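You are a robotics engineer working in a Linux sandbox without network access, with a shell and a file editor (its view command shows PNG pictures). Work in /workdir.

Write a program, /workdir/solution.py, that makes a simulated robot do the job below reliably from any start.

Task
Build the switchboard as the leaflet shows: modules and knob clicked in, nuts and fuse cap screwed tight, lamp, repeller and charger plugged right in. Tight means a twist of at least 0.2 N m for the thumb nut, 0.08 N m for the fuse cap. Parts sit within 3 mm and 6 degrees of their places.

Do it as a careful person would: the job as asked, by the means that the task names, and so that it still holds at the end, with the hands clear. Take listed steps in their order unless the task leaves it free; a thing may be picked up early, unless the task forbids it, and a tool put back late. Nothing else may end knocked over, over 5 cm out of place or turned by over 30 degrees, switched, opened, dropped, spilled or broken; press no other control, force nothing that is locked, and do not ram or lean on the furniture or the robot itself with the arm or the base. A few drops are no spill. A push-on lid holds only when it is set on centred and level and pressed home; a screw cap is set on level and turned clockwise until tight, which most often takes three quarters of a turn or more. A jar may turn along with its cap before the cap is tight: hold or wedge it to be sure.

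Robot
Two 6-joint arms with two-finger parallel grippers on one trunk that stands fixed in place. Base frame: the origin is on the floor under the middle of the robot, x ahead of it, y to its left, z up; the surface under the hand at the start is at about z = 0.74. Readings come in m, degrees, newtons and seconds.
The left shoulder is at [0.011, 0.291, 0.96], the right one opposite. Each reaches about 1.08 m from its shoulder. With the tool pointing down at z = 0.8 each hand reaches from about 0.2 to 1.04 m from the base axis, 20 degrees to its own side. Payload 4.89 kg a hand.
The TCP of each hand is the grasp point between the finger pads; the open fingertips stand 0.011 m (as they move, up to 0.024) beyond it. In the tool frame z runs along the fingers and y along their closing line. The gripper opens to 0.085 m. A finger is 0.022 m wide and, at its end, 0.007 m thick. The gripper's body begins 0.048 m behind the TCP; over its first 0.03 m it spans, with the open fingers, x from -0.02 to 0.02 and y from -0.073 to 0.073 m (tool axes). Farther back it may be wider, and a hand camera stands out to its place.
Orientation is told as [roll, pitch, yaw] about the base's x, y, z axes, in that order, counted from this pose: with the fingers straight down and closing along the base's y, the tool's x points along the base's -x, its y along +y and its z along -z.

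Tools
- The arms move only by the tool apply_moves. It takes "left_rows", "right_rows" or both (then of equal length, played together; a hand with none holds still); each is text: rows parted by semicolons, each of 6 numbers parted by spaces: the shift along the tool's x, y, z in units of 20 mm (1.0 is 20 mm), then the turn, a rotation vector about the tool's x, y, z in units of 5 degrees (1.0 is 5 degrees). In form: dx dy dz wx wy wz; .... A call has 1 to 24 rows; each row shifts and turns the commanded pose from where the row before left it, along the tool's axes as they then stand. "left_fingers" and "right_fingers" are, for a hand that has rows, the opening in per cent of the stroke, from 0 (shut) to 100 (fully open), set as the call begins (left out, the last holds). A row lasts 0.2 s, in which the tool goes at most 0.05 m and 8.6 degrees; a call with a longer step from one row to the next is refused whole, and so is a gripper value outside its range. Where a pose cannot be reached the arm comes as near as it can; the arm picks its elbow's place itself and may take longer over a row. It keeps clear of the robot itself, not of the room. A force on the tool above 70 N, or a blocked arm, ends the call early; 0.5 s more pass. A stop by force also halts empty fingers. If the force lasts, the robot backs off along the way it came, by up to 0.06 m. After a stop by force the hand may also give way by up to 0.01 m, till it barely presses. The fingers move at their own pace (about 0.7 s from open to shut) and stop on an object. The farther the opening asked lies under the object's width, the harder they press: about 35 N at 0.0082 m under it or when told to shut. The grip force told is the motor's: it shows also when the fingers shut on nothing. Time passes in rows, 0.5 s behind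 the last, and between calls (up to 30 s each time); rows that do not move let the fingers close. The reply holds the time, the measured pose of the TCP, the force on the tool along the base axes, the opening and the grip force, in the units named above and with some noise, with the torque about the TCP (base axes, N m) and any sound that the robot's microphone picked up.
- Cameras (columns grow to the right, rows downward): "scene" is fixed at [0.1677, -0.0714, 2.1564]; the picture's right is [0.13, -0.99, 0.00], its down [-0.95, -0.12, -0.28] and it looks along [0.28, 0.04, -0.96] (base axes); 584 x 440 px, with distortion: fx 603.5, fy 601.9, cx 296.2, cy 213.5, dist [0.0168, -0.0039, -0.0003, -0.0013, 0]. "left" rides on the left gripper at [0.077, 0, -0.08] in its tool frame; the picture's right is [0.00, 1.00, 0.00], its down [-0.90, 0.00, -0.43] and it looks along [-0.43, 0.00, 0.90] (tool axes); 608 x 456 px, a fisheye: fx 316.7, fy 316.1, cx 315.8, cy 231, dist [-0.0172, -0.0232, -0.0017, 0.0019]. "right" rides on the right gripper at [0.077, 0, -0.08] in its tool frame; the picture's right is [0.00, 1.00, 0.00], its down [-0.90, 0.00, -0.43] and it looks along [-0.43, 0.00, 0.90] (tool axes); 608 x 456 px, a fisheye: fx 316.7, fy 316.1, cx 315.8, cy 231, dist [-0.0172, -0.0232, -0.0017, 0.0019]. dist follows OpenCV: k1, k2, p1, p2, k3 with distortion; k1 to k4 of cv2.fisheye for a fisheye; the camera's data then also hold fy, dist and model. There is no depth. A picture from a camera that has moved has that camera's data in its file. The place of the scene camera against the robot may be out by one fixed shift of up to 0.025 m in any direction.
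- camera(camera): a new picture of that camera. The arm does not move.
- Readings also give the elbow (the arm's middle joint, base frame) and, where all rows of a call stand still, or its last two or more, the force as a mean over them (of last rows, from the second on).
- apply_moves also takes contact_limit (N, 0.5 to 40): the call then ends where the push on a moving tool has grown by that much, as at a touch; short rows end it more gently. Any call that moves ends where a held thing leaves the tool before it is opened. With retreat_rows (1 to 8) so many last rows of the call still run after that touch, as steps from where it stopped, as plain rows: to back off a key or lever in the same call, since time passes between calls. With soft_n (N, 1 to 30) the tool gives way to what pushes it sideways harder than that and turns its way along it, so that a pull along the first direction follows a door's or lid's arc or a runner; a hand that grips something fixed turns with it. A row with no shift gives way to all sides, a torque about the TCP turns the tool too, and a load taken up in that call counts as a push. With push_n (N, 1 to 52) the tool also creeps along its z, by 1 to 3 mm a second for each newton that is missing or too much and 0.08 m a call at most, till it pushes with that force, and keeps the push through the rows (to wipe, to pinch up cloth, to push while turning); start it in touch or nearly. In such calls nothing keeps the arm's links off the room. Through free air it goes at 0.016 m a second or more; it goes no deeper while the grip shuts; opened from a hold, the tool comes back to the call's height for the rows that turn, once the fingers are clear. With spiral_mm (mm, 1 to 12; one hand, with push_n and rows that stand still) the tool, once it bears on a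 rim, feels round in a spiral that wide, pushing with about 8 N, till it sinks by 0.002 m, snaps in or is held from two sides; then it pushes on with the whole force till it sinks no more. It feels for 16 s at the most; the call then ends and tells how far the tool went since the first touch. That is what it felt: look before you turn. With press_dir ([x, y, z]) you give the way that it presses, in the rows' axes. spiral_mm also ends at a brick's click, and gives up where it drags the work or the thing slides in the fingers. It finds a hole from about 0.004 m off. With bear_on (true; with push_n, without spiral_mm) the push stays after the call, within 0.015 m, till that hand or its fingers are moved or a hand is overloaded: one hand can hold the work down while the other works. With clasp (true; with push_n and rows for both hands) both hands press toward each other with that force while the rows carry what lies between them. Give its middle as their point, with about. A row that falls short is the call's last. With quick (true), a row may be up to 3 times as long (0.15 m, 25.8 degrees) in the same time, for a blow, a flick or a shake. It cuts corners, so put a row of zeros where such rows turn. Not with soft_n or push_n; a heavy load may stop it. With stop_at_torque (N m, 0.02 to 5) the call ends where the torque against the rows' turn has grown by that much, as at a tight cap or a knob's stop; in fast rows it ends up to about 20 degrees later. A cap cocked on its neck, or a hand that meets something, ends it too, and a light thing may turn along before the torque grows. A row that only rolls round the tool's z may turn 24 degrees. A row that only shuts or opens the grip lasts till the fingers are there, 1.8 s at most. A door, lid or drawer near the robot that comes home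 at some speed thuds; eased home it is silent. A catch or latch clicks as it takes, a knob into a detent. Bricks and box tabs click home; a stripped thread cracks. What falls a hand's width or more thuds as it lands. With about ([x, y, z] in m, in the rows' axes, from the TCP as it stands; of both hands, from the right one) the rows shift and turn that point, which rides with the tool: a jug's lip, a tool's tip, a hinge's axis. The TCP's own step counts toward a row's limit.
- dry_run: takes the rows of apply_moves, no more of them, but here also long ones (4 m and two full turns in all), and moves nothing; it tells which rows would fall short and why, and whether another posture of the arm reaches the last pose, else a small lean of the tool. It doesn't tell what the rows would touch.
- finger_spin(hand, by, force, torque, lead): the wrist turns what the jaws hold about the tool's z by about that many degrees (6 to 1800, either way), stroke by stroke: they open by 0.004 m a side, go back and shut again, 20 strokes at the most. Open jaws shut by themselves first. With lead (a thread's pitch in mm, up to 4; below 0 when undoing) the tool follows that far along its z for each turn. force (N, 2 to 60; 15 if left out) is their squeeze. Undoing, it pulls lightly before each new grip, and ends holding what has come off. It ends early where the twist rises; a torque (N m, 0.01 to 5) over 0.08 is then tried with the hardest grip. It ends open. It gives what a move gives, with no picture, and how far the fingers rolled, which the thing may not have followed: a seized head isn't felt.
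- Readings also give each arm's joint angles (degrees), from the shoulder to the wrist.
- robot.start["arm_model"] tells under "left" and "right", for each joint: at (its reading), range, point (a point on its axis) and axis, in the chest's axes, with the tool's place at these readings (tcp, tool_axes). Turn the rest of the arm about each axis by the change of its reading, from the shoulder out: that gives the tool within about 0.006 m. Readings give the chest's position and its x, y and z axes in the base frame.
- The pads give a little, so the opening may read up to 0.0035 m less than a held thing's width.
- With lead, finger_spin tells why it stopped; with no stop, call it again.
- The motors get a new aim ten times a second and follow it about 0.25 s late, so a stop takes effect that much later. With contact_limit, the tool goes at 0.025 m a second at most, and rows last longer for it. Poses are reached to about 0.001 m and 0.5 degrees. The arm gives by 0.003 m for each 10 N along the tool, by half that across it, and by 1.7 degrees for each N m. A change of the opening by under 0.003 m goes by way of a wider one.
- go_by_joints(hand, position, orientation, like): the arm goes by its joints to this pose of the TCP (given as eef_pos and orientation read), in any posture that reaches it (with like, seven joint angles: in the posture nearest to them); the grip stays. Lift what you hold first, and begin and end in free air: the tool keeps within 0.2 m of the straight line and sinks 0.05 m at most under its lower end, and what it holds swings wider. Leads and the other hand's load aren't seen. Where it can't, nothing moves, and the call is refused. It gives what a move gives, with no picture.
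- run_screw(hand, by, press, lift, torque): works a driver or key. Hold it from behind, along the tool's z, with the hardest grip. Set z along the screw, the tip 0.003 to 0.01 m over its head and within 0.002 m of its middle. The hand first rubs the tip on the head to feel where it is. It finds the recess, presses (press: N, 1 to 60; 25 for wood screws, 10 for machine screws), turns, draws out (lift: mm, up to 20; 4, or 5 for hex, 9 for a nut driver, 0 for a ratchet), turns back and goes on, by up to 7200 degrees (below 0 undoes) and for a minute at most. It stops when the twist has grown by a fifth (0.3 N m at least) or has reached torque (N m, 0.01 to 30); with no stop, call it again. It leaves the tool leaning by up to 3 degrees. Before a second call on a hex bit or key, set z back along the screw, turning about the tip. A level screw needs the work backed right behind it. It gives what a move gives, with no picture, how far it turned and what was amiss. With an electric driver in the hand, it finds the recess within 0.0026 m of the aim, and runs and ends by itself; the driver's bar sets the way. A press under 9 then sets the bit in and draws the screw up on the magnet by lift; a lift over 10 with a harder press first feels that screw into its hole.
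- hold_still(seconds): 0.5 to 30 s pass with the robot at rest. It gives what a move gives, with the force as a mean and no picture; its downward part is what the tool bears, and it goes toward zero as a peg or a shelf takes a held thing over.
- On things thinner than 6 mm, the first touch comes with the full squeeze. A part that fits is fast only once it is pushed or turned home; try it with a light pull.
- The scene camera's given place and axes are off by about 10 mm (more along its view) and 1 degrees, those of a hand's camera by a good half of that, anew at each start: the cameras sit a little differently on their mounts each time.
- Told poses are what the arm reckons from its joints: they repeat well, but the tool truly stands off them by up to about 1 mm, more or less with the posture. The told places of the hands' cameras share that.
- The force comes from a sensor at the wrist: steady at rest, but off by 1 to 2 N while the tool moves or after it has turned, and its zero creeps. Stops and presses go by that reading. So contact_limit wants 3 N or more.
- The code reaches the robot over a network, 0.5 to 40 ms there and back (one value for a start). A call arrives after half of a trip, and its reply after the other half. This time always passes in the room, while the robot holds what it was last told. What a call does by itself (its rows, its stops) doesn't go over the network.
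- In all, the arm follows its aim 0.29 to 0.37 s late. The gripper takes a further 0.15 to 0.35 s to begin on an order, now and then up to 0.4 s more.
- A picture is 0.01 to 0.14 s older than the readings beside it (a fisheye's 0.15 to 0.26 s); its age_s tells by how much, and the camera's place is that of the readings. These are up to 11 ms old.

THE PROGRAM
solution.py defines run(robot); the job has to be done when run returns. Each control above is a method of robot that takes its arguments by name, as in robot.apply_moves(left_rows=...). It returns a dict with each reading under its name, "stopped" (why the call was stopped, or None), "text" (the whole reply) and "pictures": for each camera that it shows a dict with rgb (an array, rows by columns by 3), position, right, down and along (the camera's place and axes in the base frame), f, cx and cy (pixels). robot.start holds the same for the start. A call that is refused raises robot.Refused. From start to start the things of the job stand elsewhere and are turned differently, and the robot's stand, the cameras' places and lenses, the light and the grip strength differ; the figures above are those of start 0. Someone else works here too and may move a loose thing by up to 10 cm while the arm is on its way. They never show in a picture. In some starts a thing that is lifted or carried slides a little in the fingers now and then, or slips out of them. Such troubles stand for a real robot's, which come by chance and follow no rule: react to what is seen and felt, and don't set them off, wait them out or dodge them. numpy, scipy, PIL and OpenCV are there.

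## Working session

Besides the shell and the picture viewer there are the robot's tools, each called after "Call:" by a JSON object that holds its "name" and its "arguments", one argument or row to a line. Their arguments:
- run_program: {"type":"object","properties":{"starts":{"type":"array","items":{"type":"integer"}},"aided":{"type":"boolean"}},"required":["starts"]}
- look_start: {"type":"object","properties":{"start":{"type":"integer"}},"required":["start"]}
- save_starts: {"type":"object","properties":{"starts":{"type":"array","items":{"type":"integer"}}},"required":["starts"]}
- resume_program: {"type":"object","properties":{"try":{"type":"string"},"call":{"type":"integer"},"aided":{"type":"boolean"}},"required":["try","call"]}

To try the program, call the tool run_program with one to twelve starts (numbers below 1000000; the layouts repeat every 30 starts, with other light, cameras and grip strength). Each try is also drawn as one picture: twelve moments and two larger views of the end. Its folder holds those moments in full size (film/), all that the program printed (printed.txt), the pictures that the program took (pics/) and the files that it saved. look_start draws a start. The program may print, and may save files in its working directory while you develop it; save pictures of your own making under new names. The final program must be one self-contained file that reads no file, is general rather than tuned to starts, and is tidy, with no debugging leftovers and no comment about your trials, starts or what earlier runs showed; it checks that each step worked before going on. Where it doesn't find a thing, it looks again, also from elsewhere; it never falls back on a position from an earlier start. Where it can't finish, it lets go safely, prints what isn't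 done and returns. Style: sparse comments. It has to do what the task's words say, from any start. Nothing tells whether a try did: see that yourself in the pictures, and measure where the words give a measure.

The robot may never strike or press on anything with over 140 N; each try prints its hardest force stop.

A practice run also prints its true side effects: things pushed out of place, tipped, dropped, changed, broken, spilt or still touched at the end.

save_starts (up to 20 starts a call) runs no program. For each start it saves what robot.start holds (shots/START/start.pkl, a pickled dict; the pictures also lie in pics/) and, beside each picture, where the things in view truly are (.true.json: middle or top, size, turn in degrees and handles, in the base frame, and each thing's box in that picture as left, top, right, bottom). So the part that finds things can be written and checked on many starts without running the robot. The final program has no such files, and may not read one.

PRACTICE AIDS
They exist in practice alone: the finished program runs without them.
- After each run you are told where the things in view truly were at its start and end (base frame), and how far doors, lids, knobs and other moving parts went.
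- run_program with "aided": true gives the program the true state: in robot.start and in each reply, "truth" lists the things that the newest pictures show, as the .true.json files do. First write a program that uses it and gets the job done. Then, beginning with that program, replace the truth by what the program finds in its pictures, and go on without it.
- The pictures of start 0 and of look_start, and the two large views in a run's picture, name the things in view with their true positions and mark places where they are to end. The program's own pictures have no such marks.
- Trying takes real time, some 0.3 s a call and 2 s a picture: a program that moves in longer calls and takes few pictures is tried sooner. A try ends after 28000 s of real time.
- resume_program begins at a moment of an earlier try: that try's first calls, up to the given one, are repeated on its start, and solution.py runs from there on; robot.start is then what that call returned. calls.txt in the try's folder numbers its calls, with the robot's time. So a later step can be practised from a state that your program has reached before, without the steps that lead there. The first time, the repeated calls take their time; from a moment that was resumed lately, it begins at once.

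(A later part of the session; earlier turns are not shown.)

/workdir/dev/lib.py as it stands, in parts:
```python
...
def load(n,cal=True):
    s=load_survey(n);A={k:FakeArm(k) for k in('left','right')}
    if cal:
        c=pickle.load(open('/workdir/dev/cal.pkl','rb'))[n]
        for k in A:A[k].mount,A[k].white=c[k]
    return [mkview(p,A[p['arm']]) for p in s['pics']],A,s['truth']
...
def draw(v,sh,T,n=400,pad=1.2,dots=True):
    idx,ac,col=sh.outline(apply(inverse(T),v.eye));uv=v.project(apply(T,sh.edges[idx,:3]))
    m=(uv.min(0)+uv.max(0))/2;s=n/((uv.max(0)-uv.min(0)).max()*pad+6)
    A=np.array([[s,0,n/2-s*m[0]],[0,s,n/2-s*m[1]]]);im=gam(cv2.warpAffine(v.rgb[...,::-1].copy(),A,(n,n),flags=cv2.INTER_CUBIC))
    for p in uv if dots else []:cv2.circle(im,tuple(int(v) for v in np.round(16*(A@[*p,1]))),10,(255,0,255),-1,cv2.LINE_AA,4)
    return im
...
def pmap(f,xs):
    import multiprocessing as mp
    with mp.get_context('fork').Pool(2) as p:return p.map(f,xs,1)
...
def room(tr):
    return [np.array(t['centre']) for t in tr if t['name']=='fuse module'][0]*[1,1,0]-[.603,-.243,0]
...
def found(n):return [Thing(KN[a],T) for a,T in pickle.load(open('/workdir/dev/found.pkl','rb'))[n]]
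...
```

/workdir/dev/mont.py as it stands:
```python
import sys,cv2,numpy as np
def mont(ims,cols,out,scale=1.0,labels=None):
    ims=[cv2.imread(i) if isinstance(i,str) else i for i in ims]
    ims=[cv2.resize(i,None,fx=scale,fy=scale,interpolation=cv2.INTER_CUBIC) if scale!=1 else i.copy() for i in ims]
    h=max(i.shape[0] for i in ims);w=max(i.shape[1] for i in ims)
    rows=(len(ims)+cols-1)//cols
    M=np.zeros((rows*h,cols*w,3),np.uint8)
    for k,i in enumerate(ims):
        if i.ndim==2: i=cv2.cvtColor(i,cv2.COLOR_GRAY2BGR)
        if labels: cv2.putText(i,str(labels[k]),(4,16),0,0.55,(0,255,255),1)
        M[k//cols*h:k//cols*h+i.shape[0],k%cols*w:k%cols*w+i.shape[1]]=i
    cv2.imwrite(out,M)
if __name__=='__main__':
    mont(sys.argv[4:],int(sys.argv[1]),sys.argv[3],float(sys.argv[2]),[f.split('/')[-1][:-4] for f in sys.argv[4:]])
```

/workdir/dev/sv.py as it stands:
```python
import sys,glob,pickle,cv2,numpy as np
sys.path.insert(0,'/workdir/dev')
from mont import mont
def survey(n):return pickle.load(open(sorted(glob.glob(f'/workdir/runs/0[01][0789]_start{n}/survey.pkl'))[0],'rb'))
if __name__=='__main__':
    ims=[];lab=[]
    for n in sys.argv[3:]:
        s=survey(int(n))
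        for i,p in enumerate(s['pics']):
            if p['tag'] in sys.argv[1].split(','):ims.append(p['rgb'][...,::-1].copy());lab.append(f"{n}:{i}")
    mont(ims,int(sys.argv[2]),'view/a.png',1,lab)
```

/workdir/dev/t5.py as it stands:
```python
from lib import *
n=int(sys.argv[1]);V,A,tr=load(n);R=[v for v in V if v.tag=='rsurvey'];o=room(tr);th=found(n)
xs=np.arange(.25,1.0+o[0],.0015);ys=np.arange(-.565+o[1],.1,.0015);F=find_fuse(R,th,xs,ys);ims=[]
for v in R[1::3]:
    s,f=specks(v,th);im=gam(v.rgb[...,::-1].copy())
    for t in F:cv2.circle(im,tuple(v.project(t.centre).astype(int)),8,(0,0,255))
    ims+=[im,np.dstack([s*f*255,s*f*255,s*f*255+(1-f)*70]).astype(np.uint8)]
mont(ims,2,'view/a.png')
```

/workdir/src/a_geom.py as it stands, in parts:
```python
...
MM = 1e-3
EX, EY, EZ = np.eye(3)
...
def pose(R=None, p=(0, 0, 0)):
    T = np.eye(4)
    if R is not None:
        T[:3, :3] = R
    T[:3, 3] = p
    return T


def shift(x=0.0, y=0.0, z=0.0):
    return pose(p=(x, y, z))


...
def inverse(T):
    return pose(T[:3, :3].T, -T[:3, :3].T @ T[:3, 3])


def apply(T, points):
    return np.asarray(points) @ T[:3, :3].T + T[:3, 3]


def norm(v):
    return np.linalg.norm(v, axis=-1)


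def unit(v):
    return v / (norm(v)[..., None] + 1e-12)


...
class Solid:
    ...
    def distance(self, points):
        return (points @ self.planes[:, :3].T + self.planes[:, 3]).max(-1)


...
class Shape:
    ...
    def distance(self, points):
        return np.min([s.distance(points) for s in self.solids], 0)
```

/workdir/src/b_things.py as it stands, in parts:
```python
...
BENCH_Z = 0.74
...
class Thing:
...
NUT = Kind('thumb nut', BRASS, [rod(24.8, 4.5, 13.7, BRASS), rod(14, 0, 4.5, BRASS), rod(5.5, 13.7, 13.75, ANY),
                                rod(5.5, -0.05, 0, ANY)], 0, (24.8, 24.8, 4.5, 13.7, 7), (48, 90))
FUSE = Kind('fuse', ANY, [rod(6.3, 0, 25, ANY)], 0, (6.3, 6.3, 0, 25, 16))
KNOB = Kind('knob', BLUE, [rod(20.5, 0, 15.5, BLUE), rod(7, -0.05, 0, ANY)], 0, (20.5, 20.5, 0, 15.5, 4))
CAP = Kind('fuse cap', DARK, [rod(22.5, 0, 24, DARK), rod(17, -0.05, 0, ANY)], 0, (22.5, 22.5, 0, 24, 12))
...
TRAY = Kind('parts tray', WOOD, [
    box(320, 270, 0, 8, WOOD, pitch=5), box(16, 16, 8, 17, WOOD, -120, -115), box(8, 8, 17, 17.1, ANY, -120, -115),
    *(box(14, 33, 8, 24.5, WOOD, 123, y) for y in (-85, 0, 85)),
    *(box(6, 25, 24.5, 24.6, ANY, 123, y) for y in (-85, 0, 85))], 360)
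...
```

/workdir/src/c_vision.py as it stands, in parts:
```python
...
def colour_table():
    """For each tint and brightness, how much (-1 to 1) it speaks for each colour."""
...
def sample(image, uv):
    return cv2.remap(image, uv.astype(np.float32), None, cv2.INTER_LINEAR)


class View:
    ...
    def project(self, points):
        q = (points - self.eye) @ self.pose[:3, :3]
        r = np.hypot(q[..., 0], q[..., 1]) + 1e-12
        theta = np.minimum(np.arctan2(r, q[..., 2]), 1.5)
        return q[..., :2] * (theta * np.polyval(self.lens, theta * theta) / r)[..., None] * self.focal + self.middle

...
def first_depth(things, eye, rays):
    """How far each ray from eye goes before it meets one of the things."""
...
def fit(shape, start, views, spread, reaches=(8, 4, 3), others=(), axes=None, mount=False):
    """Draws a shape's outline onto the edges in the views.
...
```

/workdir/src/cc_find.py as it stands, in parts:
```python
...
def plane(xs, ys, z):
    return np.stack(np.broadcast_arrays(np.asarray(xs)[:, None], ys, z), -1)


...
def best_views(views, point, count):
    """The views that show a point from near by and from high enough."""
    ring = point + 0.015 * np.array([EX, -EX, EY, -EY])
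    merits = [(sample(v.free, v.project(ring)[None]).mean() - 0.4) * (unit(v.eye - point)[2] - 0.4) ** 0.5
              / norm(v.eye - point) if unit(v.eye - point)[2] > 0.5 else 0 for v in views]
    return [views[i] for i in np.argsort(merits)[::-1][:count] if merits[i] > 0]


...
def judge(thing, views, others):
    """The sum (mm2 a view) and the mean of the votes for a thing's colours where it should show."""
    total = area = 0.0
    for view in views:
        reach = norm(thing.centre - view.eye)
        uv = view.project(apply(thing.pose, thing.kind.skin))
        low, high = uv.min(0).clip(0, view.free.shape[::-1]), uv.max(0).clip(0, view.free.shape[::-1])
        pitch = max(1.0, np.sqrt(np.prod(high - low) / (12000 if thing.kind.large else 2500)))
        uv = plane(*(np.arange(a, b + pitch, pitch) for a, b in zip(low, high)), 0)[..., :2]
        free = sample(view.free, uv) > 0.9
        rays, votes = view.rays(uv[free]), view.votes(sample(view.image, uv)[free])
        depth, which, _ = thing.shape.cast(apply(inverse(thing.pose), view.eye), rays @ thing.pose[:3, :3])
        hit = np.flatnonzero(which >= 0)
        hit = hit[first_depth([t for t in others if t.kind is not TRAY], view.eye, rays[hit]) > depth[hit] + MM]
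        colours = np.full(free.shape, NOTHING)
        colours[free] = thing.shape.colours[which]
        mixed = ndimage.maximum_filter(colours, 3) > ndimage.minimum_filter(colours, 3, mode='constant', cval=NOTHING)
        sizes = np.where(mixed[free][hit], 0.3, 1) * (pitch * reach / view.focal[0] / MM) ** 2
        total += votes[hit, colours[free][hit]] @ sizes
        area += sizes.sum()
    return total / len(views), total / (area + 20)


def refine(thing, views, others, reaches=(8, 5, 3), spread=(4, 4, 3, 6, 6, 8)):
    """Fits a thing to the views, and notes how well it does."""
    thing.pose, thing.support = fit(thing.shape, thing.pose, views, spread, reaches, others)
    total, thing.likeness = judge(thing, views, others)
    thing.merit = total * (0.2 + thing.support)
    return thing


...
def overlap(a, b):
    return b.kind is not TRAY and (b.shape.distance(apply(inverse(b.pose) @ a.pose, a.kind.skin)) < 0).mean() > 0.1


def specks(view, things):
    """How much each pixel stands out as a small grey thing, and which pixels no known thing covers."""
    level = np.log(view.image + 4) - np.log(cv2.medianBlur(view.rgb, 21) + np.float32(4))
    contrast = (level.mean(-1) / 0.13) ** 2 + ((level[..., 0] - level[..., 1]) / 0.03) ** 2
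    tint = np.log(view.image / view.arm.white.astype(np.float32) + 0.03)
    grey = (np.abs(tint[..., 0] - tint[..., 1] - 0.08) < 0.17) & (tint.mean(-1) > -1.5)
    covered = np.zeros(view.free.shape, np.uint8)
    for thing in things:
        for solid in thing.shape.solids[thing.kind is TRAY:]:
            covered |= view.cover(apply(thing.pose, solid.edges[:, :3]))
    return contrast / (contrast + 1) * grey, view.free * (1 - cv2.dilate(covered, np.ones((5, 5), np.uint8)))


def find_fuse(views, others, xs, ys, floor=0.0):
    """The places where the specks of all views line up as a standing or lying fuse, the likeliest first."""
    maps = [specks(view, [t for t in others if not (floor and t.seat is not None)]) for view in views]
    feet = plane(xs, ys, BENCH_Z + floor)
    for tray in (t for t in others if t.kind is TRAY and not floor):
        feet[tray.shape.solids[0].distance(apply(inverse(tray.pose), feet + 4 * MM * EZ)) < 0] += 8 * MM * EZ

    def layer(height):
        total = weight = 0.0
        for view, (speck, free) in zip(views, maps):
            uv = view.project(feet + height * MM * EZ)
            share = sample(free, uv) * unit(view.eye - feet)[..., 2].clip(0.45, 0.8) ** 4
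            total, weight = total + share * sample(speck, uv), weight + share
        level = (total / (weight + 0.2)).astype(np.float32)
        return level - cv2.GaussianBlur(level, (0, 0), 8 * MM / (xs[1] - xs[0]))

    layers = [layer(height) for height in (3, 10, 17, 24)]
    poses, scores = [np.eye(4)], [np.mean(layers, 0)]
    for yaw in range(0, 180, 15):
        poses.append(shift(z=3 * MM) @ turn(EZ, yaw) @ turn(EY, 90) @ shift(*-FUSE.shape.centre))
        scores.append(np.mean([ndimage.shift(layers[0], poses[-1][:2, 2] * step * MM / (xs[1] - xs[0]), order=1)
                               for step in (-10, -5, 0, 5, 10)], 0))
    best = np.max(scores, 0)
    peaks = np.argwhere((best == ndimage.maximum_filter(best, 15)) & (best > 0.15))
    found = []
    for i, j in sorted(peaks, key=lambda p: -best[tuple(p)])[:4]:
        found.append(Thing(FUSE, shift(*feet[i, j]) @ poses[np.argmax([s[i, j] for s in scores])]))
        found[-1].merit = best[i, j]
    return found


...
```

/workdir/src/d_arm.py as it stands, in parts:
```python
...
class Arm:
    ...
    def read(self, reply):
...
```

View /workdir/view/a.png

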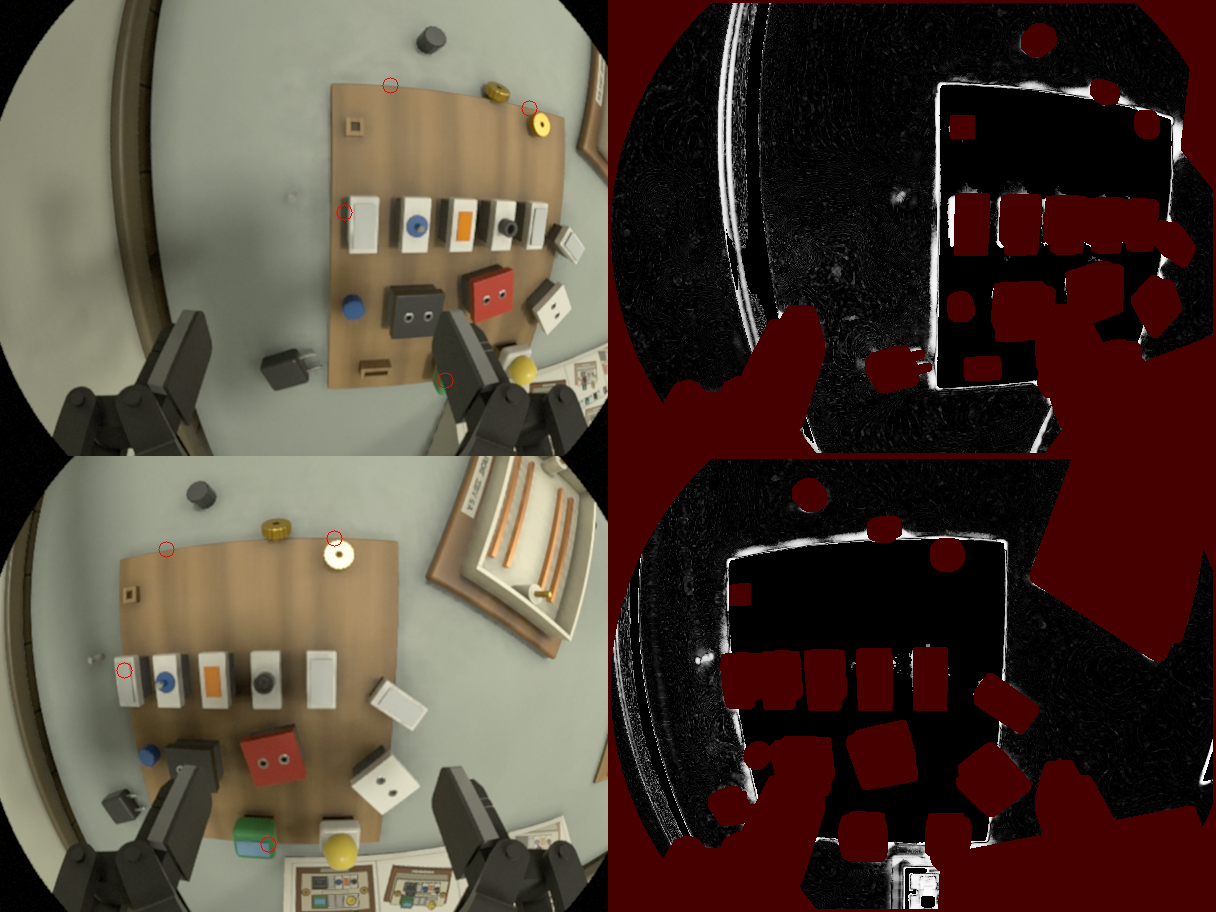

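```bash
cd /workdir && python - <<'E'
import re
s=open('src/cc_find.py').read()
a=s.index('def specks');b=s.index('def find_fuse')
s=s[:a]+'''def specks(view, things):
    """How much each pixel is grey and unlike all round it, and which pixels no known thing covers."""
    level = np.log(view.image / view.arm.white.astype(np.float32) + 0.03)
    light, warmth = level.mean(-1), cv2.GaussianBlur(level[..., 0] - level[..., 1], (0, 0), 1)
    looks = np.array([light / 0.13, warmth / 0.025])
    ring = [np.round(14 * np.array([np.cos(a), np.sin(a)])).astype(int) for a in np.arange(24) * np.pi / 12]
    contrast = np.partition([((looks - np.roll(looks, step, (1, 2))) ** 2).sum(0) for step in ring], 1, 0)[1]
    grey = (np.abs(warmth - 0.08) < 0.17) & (light > -1.2)
    uv = plane(*(np.arange(0.5, size, 2) for size in light.shape), 0)[..., 1::-1]
    rays = view.rays(uv.reshape(-1, 2))
    height = view.eye[2] + rays[:, 2] * np.minimum(first_depth(things, view.eye, rays), 9)
    covered = cv2.resize((height > BENCH_Z + 10 * MM).reshape(uv.shape[:2]).astype(np.uint8), light.shape[::-1])
    return contrast / (contrast + 1) * grey, view.free * (1 - cv2.dilate(covered, np.ones((5, 5), np.uint8)))


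'''+s[b:]
s=s.replace('''    for i, j in sorted(peaks, key=lambda p: -best[tuple(p)])[:4]:
        found.append(Thing(FUSE, shift(*feet[i, j]) @ poses[np.argmax([s[i, j] for s in scores])]))
        found[-1].merit = best[i, j]
    return found
''','''    for i, j in sorted(peaks, key=lambda p: -best[tuple(p)])[:12]:
        fuse = Thing(FUSE, shift(*feet[i, j]) @ poses[np.argmax([s[i, j] for s in scores])])
        if not any(overlap(fuse, t) for t in others):
            fuse.pose, fuse.support = fit(fuse.shape, fuse.pose, best_views(views, fuse.centre, 4),
                                          (2, 2, 1, 1, 1, 5), (4, 3), others)
            fuse.merit = best[i, j] * fuse.support ** 2
            found.append(fuse)
    return sorted(found, key=lambda t: -t.merit)
''')
open('src/cc_find.py','w').write(s)
E
cat > dev/t4.py <<'E'
from lib import *
def one(n):
    V,A,tr=load(n);R=[v for v in V if v.tag=='rsurvey'];o=room(tr);th=found(n)
    f=[q for q in tr if q['name']=='cartridge fuse'];c=np.array(f[0]['centre']);t0=time.time()
    xs=np.arange(.25,1.0+o[0],.0015);ys=np.arange(-.565+o[1],.1,.0015)
    F=find_fuse(R,th,xs,ys)
    print(n,'%.1fs'%(time.time()-t0),' | '.join('%.2f d%.0f t%.0f s%.2f'%(t.merit,norm(t.centre-c)*1e3,t.tilt,t.support) for t in F[:3]))
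colour_table();pmap(one,range(30))
E
python dev/t4.py
```

```text
0 1.4s 0.32 d316 t90 s0.82 | 0.29 d130 t90 s0.74 | 0.29 d198 t90 s0.75
1 1.5s 0.40 d193 t90 s0.84 | 0.38 d138 t90 s0.85 | 0.33 d255 t90 s0.82
2 1.4s 0.46 d61 t90 s0.91 | 0.36 d266 t90 s0.88 | 0.33 d101 t90 s0.79
3 1.6s 0.34 d217 t90 s0.75 | 0.30 d233 t90 s0.71 | 0.26 d366 t90 s0.73
4 1.3s 0.37 d70 t90 s0.82 | 0.36 d313 t90 s0.86 | 0.33 d147 t90 s0.75
5 1.5s 0.39 d417 t90 s0.94 | 0.29 d170 t90 s0.71 | 0.28 d1 t0 s0.79
6 1.4s 0.30 d84 t90 s0.82 | 0.28 d319 t90 s0.81 | 0.27 d251 t90 s0.72
7 1.4s 0.34 d0 t0 s0.81 | 0.27 d208 t1 s0.72 | 0.19 d52 t90 s0.62
8 1.5s 0.36 d224 t90 s0.80 | 0.28 d244 t90 s0.72 | 0.27 d459 t90 s0.76
9 1.4s 0.46 d127 t90 s0.88 | 0.45 d146 t90 s0.87 | 0.36 d307 t90 s0.85
10 1.6s 0.27 d266 t90 s0.77 | 0.25 d256 t90 s0.71 | 0.23 d22 t90 s0.68
11 1.5s 0.31 d92 t90 s0.81 | 0.29 d78 t90 s0.79 | 0.25 d224 t90 s0.74
13 1.4s 0.37 d301 t90 s0.88 | 0.37 d126 t90 s0.84 | 0.37 d179 t90 s0.84
12 1.7s 0.36 d54 t90 s0.90 | 0.32 d361 t90 s0.78 | 0.30 d56 t90 s0.81
14 1.6s 0.34 d318 t91 s0.82 | 0.29 d180 t90 s0.75 | 0.28 d0 t0 s0.76
15 1.5s 0.39 d355 t90 s0.89 | 0.32 d215 t90 s0.74 | 0.31 d187 t90 s0.80
17 1.6s 0.31 d72 t90 s0.77 | 0.29 d115 t90 s0.74 | 0.28 d259 t90 s0.75
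16 1.6s 0.34 d254 t90 s0.81 | 0.25 d290 t90 s0.72 | 0.19 d235 t90 s0.63
18 1.5s 0.34 d252 t90 s0.83 | 0.31 d1 t0 s0.75 | 0.29 d161 t90 s0.78
19 1.6s 0.40 d100 t90 s0.87 | 0.32 d185 t90 s0.73 | 0.25 d313 t90 s0.72
20 1.5s 0.37 d229 t90 s0.85 | 0.37 d34 t90 s0.77 | 0.35 d1 t0 s0.81
21 1.5s 0.40 d182 t90 s0.86 | 0.38 d393 t90 s0.93 | 0.36 d218 t90 s0.82
22 1.4s 0.36 d226 t90 s0.84 | 0.32 d55 t90 s0.74 | 0.31 d0 t1 s0.78
23 1.4s 0.39 d262 t90 s0.90 | 0.35 d132 t90 s0.79 | 0.32 d52 t90 s0.77
24 1.4s 0.38 d100 t90 s0.88 | 0.35 d181 t90 s0.84 | 0.34 d67 t90 s0.77
25 1.5s 0.42 d413 t90 s0.94 | 0.41 d96 t90 s0.86 | 0.40 d277 t90 s0.89
26 1.5s 0.32 d1 t1 s0.77 | 0.30 d189 t90 s0.79 | 0.28 d225 t90 s0.72
27 1.4s 0.36 d1 t0 s0.80 | 0.30 d47 t90 s0.77 | 0.30 d68 t90 s0.75
28 1.4s 0.32 d1 t0 s0.75 | 0.31 d51 t90 s0.77 | 0.30 d216 t90 s0.78
29 1.5s 0.37 d161 t90 s0.78 | 0.35 d272 t90 s0.88 | 0.17 d298 t90 s0.62
```

```bash
cd /workdir && python dev/t5.py 9
```

```text
(no output)
```

View /workdir/view/a.png

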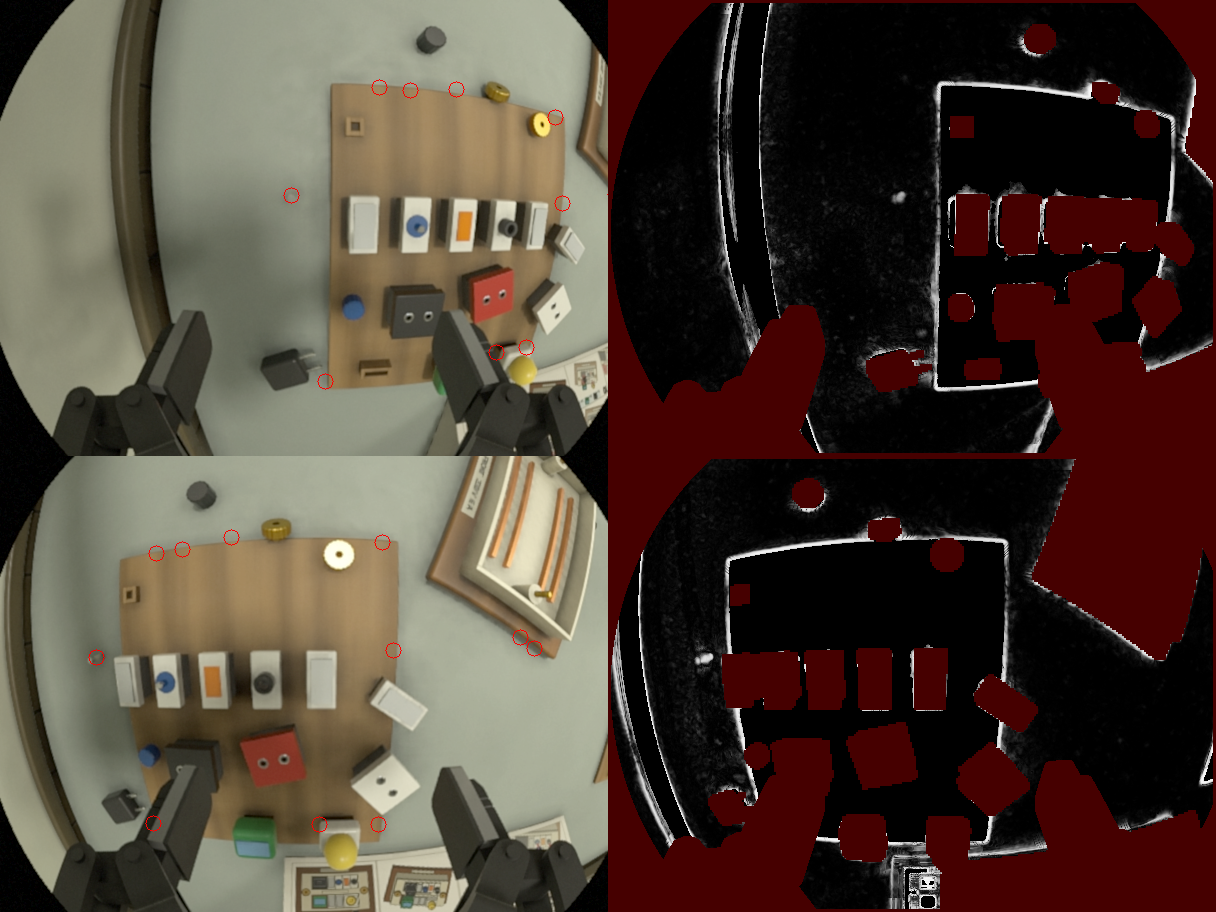

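```bash
cd /workdir && python - <<'E'
s=open('src/cc_find.py').read()
a=s.index("    ring = [np.round(14");b=s.index("    grey = (np.abs")
s=s[:a]+'''    ring = [np.roll(looks, (round(15 * np.cos(a)), round(15 * np.sin(a))), (1, 2)) - looks
            for a in np.arange(24) * np.pi / 12]
    contrast = np.inf
    for a, b in zip(ring, ring[1:] + ring[:1]):
        share = np.clip((a * (a - b)).sum(0) / (((a - b) ** 2).sum(0) + 1e-6), 0, 1)
        contrast = np.minimum(contrast, ((a + share * (b - a)) ** 2).sum(0))
'''+s[b:]
s=s.replace("looks = np.array([light / 0.13, warmth / 0.025])","looks = np.array([light / 0.1, warmth / 0.02])")
open('src/cc_find.py','w').write(s)
E
python dev/t4.py
```

```text
0 1.5s 0.25 d1 t0 s0.73 | 0.15 d249 t1 s0.65 | 0.13 d353 t1 s0.52
1 1.7s 0.21 d667 t90 s0.78 | 0.20 d1 t0 s0.74 | 0.15 d357 t1 s0.54
2 1.5s 0.30 d282 t90 s0.84 | 0.26 d1 t1 s0.79 | 0.26 d67 t90 s0.92
3 1.7s 0.30 d1 t0 s0.81 | 0.21 d109 t90 s0.77 | 0.12 d500 t90 s0.63
4 1.5s 0.28 d2 t0 s0.73 | 0.18 d70 t90 s0.83 | 0.16 d549 t90 s0.71
5 1.6s 0.32 d337 t90 s0.91 | 0.32 d1 t0 s0.79 | 0.12 d319 t0 s0.63
6 1.5s 0.41 d407 t0 s0.99 | 0.25 d373 t90 s0.88 | 0.23 d1 t0 s0.68
7 1.5s 0.32 d0 t1 s0.81 | 0.21 d151 t0 s0.66 | 0.12 d435 t90 s0.62
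9 1.4s 0.25 d1 t0 s0.70 | 0.24 d110 t90 s0.91 | 0.13 d273 t90 s0.62
8 1.7s 0.29 d504 t90 s0.83 | 0.25 d457 t90 s0.78 | 0.23 d438 t90 s0.77
10 1.5s 0.22 d1 t0 s0.77 | 0.13 d132 t0 s0.49 | 0.12 d373 t1 s0.64
11 1.6s 0.25 d0 t0 s0.69 | 0.13 d169 t1 s0.58 | 0.12 d262 t1 s0.50
13 1.3s 0.31 d372 t0 s0.97 | 0.25 d1 t0 s0.71 | 0.13 d335 t0 s0.58
12 1.5s 0.18 d2 t1 s0.76 | 0.12 d270 t90 s0.67 | 0.08 d185 t1 s0.54
14 1.5s 0.30 d0 t0 s0.76 | 0.15 d286 t1 s0.64 | 0.14 d237 t90 s0.62
15 1.5s 0.27 d1 t0 s0.77 | 0.12 d135 t1 s0.60 | 0.08 d328 t1 s0.53
16 1.5s 0.27 d1 t0 s0.76 | 0.12 d209 t90 s0.66 | 0.10 d619 t90 s0.59
17 1.5s 0.23 d1 t0 s0.74 | 0.20 d103 t90 s0.77 | 0.17 d260 t90 s0.76
18 1.4s 0.32 d1 t0 s0.75 | 0.12 d324 t1 s0.58 | 0.11 d479 t1 s0.49
19 1.5s 0.19 d100 t90 s0.88 | 0.18 d1 t1 s0.63 | 0.17 d193 t90 s0.74
20 1.4s 0.33 d1 t0 s0.81 | 0.22 d290 t90 s0.82 | 0.17 d404 t0 s0.67
21 1.5s 0.26 d1 t0 s0.76 | 0.23 d417 t0 s0.67 | 0.20 d204 t90 s0.86
22 1.4s 0.27 d0 t1 s0.78 | 0.16 d247 t1 s0.65 | 0.13 d386 t0 s0.61
23 1.5s 0.22 d0 t0 s0.79 | 0.21 d515 t90 s0.81 | 0.17 d84 t90 s0.77
24 1.3s 0.30 d1 t0 s0.73 | 0.11 d405 t0 s0.57 | 0.10 d224 t90 s0.59
25 1.4s 0.36 d2 t1 s0.84 | 0.09 d397 t90 s0.55 | 0.08 d193 t90 s0.49
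26 1.4s 0.30 d1 t1 s0.77 | 0.29 d549 t91 s0.76 | 0.23 d529 t90 s0.73
27 1.3s 0.38 d1 t0 s0.80 | 0.18 d309 t90 s0.77 | 0.18 d278 t90 s0.76
28 1.3s 0.32 d1 t0 s0.75 | 0.14 d238 t90 s0.65 | 0.11 d137 t90 s0.55
29 1.5s 0.27 d1 t1 s0.79 | 0.11 d298 t90 s0.62 | 0.11 d296 t1 s0.52
```

```bash
cd /workdir && python - <<'E'
s=open('src/cc_find.py').read()
s=s.replace('''    ring = [np.roll(looks, (round(15 * np.cos(a)), round(15 * np.sin(a))), (1, 2)) - looks
''','''    radius = 0.014 * view.focal[0] / (view.eye[2] - BENCH_Z)
    ring = [np.roll(looks, (round(radius * np.cos(a)), round(radius * np.sin(a))), (1, 2)) - looks
''')
s=s.replace("(total / (weight + 0.2))","(total / (weight + 0.4))")
s=s.replace('''        if not any(overlap(fuse, t) for t in others):
''','''        room = min(t.shape.distance(apply(inverse(t.pose), fuse.centre)) for t in others if t.kind is not TRAY)
        if room > 0:
''')
s=s.replace("fuse.merit = best[i, j] * fuse.support ** 2","fuse.merit = best[i, j] * min(fuse.support, 0.75) ** 2 * min(1, 0.5 + room / 0.04)")
open('src/cc_find.py','w').write(s)
E
python dev/t4.py
```

```text
0 1.3s 0.23 d1 t0 s0.73 | 0.07 d353 t1 s0.52 | 0.06 d315 t90 s0.56
1 1.5s 0.18 d1 t0 s0.74 | 0.14 d667 t90 s0.78 | 0.10 d203 t90 s0.78
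2 1.2s 0.22 d1 t1 s0.79 | 0.16 d67 t90 s0.92 | 0.15 d25 t90 s0.79
3 1.3s 0.21 d1 t0 s0.81 | 0.15 d110 t90 s0.81 | 0.08 d76 t90 s0.57
4 1.2s 0.24 d2 t0 s0.73 | 0.13 d70 t90 s0.83 | 0.07 d549 t90 s0.71
5 1.3s 0.26 d1 t0 s0.79 | 0.17 d337 t90 s0.91 | 0.12 d44 t90 s0.76
6 1.3s 0.20 d1 t0 s0.68 | 0.13 d372 t90 s0.88 | 0.10 d407 t0 s0.99
7 1.3s 0.25 d0 t1 s0.81 | 0.09 d319 t91 s0.57 | 0.08 d364 t90 s0.82
9 1.2s 0.23 d1 t0 s0.70 | 0.15 d110 t90 s0.91 | 0.14 d136 t90 s0.84
8 1.4s 0.17 d0 t0 s0.72 | 0.12 d253 t90 s0.81 | 0.11 d457 t90 s0.78
10 1.3s 0.20 d1 t0 s0.77 | 0.07 d132 t0 s0.49 | 0.06 d309 t90 s0.48
11 1.3s 0.22 d0 t0 s0.69 | 0.10 d166 t90 s0.68 | 0.07 d262 t1 s0.50
13 1.3s 0.22 d1 t0 s0.71 | 0.09 d372 t0 s0.97 | 0.07 d492 t90 s0.85
12 1.4s 0.16 d2 t1 s0.76 | 0.09 d270 t90 s0.67 | 0.05 d311 t90 s0.48
15 1.3s 0.24 d1 t0 s0.77 | 0.11 d190 t90 s0.71 | 0.08 d135 t1 s0.60
14 1.4s 0.26 d0 t0 s0.76 | 0.08 d286 t1 s0.64 | 0.07 d237 t90 s0.62
16 1.5s 0.23 d1 t0 s0.76 | 0.08 d378 t90 s0.61 | 0.07 d229 t90 s0.81
17 1.4s 0.20 d1 t0 s0.74 | 0.13 d22 t90 s0.78 | 0.10 d260 t90 s0.76
18 1.2s 0.27 d1 t0 s0.75 | 0.13 d161 t90 s0.77 | 0.07 d479 t1 s0.49
19 1.4s 0.17 d193 t90 s0.74 | 0.16 d1 t1 s0.63 | 0.13 d100 t90 s0.88
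20 1.2s 0.24 d1 t0 s0.81 | 0.12 d229 t90 s0.85 | 0.12 d290 t90 s0.82
21 1.4s 0.22 d1 t0 s0.76 | 0.13 d240 t90 s0.76 | 0.12 d204 t90 s0.86
22 1.3s 0.22 d0 t1 s0.77 | 0.13 d67 t90 s0.79 | 0.07 d247 t1 s0.65
23 1.4s 0.19 d1 t0 s0.79 | 0.11 d81 t90 s0.77 | 0.09 d267 t0 s0.64
24 1.4s 0.27 d1 t0 s0.73 | 0.13 d108 t90 s0.80 | 0.05 d343 t1 s0.53
25 1.4s 0.27 d2 t1 s0.84 | 0.12 d277 t90 s0.89 | 0.08 d375 t90 s0.73
26 1.5s 0.26 d1 t1 s0.77 | 0.22 d549 t91 s0.76 | 0.19 d536 t90 s0.73
27 1.4s 0.29 d1 t0 s0.80 | 0.07 d278 t90 s0.76 | 0.07 d293 t90 s0.75
28 1.5s 0.28 d1 t0 s0.75 | 0.17 d297 t90 s0.79 | 0.15 d51 t90 s0.77
29 1.5s 0.22 d1 t1 s0.79 | 0.12 d65 t90 s0.87 | 0.08 d296 t1 s0.52
```

```bash
cd /workdir && python - <<'E'
s=open('src/cc_find.py').read()
a=s.index("        scores.append(np.mean([ndimage.shift");b=s.index("    best = np.max(scores, 0)")
s=s[:a]+'''        along = [ndimage.shift(layers[0], poses[-1][:2, 2] * step * MM / (xs[1] - xs[0]), order=1)
                 for step in (-19, 19, -10, -5, 0, 5, 10)]
        scores.append(np.mean(along[2:], 0) - np.mean(along[:2], 0).clip(0))
'''+s[b:]
s=s.replace('''    total = area = 0.0
    for view in views:
        reach = norm(thing''','''    if thing.kind is FUSE:
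        axis = apply(thing.pose, np.outer(np.arange(2, 25, 2), EZ) * MM)[None]
        speck, free = np.concatenate([[sample(m, v.project(axis))[0] for m in specks(v, others)] for v in views], 1)
        return speck @ free, speck @ free / (free.sum() + 1)
    total = area = 0.0
    for view in views:
        reach = norm(thing''')
open('src/cc_find.py','w').write(s)
E
cat > dev/t4.py <<'E'
from lib import *
def one(n):
    V,A,tr=load(n);R=[v for v in V if v.tag=='rsurvey'];o=room(tr);th=found(n)
    f=[q for q in tr if q['name']=='cartridge fuse'];c=np.array(f[0]['centre']);t0=time.time()
    xs=np.arange(.25,1.0+o[0],.0015);ys=np.arange(-.565+o[1],.1,.0015)
    F=find_fuse(R,th,xs,ys);s=' | '.join('%.2f d%.0f'%(t.merit,norm(t.centre-c)*1e3) for t in F[:2])
    C=[v for v in V if v.tag=='fuse'];t=refine(F[0],C,th);u=refine(Thing(FUSE,shift(.02,.02)@t.pose),C,th)
    return f'{n} {s} close {(t.centre-c)*1e3} t{t.tilt:.0f} s{t.support:.2f} l{t.likeness:.2f} off s{u.support:.2f} l{u.likeness:.2f}'
colour_table();print('\n'.join(pmap(one,range(30))))
ims=[];lab=[]
for n in range(30):
  for t in found(n):
    if t.kind in(KNOB,CAP,NUT) and t.tilt>30:
        V,A,tr=load(n)
        for v in best_views([v for v in V if v.arm.name=='right'],t.centre,5):ims.append(draw(v,t.shape,t.pose,150,1.4,False));lab.append(f'{n} {t.tilt:.0f} {unit(v.eye-t.centre)@t.pose[:3,2]:.1f}')
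mont(ims,10,'view/a.png',1,lab)
E
python dev/t4.py
```

```text
multiprocessing.pool.RemoteTraceback: 
"""
Traceback (most recent call last):
  File "/workdir/dev/t4.py", line 7, in one
    C=[v for v in V if v.tag=='fuse'];t=refine(F[0],C,th);u=refine(Thing(FUSE,shift(.02,.02)@t.pose),C,th)
                                        ~~~~~~^^^^^^^^^^^
  File "/workdir/src/cc_find.py", line 113, in refine
    total, thing.likeness = judge(thing, views, others)
                            ~~~~~^^^^^^^^^^^^^^^^^^^^^^
  File "/workdir/src/cc_find.py", line 87, in judge
    speck, free = np.concatenate([[sample(m, v.project(axis))[0] for m in specks(v, others)] for v in views], 1)
                  ~~~~~~~~~~~~~~^^^^^^^^^^^^^^^^^^^^^^^^^^^^^^^^^^^^^^^^^^^^^^^^^^^^^^^^^^^^^^^^^^^^^^^^^^^^^^^^
ValueError: need at least one array to concatenate
"""

The above exception was the direct cause of the following exception:

Traceback (most recent call last):
  File "/workdir/dev/t4.py", line 9, in <module>
    colour_table();print('\n'.join(pmap(one,range(30))))
                                   ~~~~^^^^^^^^^^^^^^^
  File "/workdir/dev/lib.py", line 31, in pmap
    with mp.get_context('fork').Pool(2) as p:return p.map(f,xs,1)
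                                                    ~~~~~^^^^^^^^
ValueError: need at least one array to concatenate
```

View /workdir/view/a.png

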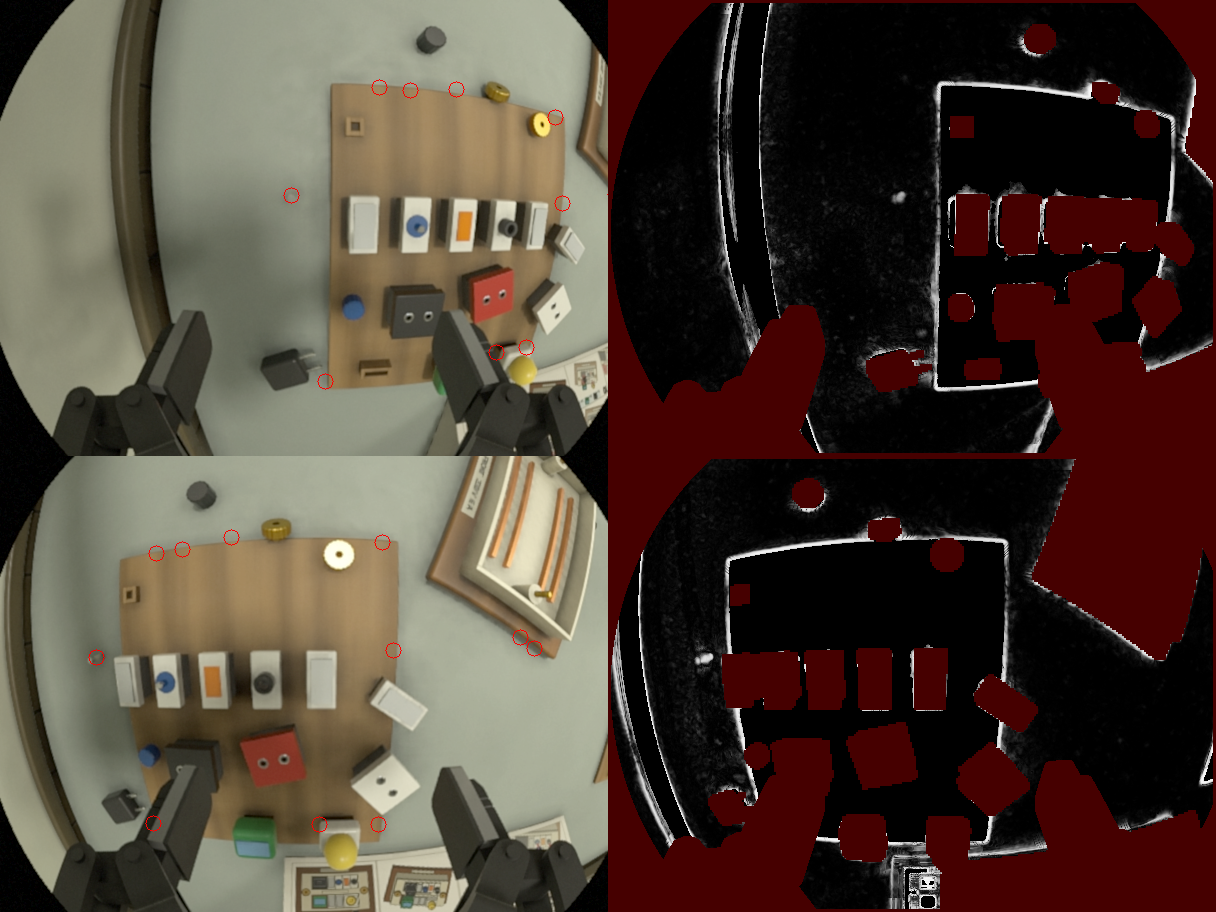

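```bash
cd /workdir && sed -i "s/C=\[v for v in V if v.tag=='fuse'\];/C=[v for v in V if v.tag=='fuse'] or best_views(R,c,2);/" dev/t4.py && python dev/t4.py
```

```text
0 0.23 d1 | 0.07 d353 close [-0.73  0.28  0.27] t1 s0.63 l0.77 off s0.10 l0.04
1 0.18 d1 | 0.08 d357 close [-0.81  0.76 -0.07] t0 s0.70 l0.62 off s0.48 l0.00
2 0.22 d1 | 0.15 d25 close [-0.31 -0.05  0.23] t0 s0.76 l0.54 off s0.27 l0.00
3 0.21 d1 | 0.10 d109 close [-0.65 -0.26  0.37] t0 s0.66 l0.80 off s0.13 l0.01
4 0.24 d2 | 0.13 d70 close [-1.31 -0.78  0.2 ] t0 s0.68 l0.76 off s0.01 l0.01
5 0.26 d1 | 0.17 d337 close [-0.31  0.93 -0.21] t0 s0.64 l0.80 off s0.06 l0.05
6 0.20 d1 | 0.10 d407 close [-0.94 -0.39  0.65] t0 s0.63 l0.73 off s0.05 l0.01
7 0.25 d0 | 0.09 d319 close [0.41 0.55 0.67] t0 s0.80 l0.84 off s0.05 l0.00
8 0.17 d0 | 0.12 d253 close [ 0.68 -0.42  0.16] t0 s0.61 l0.75 off s0.17 l0.04
9 0.23 d1 | 0.14 d110 close [-0.92  1.54  0.82] t1 s0.61 l0.73 off s0.16 l0.04
10 0.20 d1 | 0.07 d132 close [-0.23 -0.1   0.73] t0 s0.71 l0.60 off s0.46 l0.00
11 0.22 d0 | 0.07 d262 close [-0.08  0.26  0.08] t1 s0.64 l0.81 off s0.01 l0.01
12 0.16 d2 | 0.04 d253 close [0.13 0.09 0.92] t1 s0.73 l0.53 off s0.20 l0.00
13 0.22 d1 | 0.09 d372 close [-0.51  0.15 -0.5 ] t1 s0.56 l0.77 off s0.04 l0.01
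14 0.26 d0 | 0.08 d286 close [-0.07  0.3   0.87] t0 s0.68 l0.74 off s0.04 l0.03
15 0.24 d1 | 0.08 d135 close [-0.78  0.2   0.27] t0 s0.75 l0.76 off s0.02 l0.03
16 0.23 d1 | 0.10 d316 close [0.24 0.77 0.32] t0 s0.68 l0.80 off s0.23 l0.02
17 0.20 d1 | 0.11 d322 close [-0.59 -0.83  0.7 ] t1 s0.74 l0.46 off s0.38 l0.00
18 0.27 d1 | 0.07 d479 close [-0.95 -0.13  1.45] t1 s0.74 l0.78 off s0.01 l0.01
19 0.16 d1 | 0.12 d100 close [-0.12 -0.73  0.89] t1 s0.72 l0.79 off s0.02 l0.01
20 0.24 d1 | 0.12 d290 close [0.7  0.24 0.05] t0 s0.81 l0.80 off s0.10 l0.00
21 0.22 d1 | 0.11 d417 close [-0.57 -0.08  1.26] t1 s0.79 l0.76 off s0.13 l0.03
22 0.22 d0 | 0.07 d247 close [-0.6   0.24  0.64] t1 s0.74 l0.78 off s0.19 l0.00
23 0.19 d1 | 0.09 d267 close [-0.03 -0.29  0.43] t1 s0.77 l0.38 off s0.47 l0.00
24 0.27 d1 | 0.05 d343 close [-0.69  0.25 -0.22] t0 s0.68 l0.81 off s0.01 l0.01
25 0.27 d2 | 0.06 d380 close [-0.84  0.79  0.21] t0 s0.76 l0.74 off s0.24 l0.31
26 0.26 d1 | 0.21 d549 close [0.25 0.27 0.65] t0 s0.81 l0.70 off s0.22 l0.03
27 0.29 d1 | 0.06 d104 close [-0.27 -0.53  1.08] t0 s0.79 l0.81 off s0.03 l0.00
28 0.28 d1 | 0.14 d51 close [-0.23 -0.    0.45] t0 s0.75 l0.72 off s0.09 l0.00
29 0.22 d1 | 0.08 d296 close [-0.02 -0.18  0.46] t1 s0.66 l0.54 off s0.17 l0.01
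```

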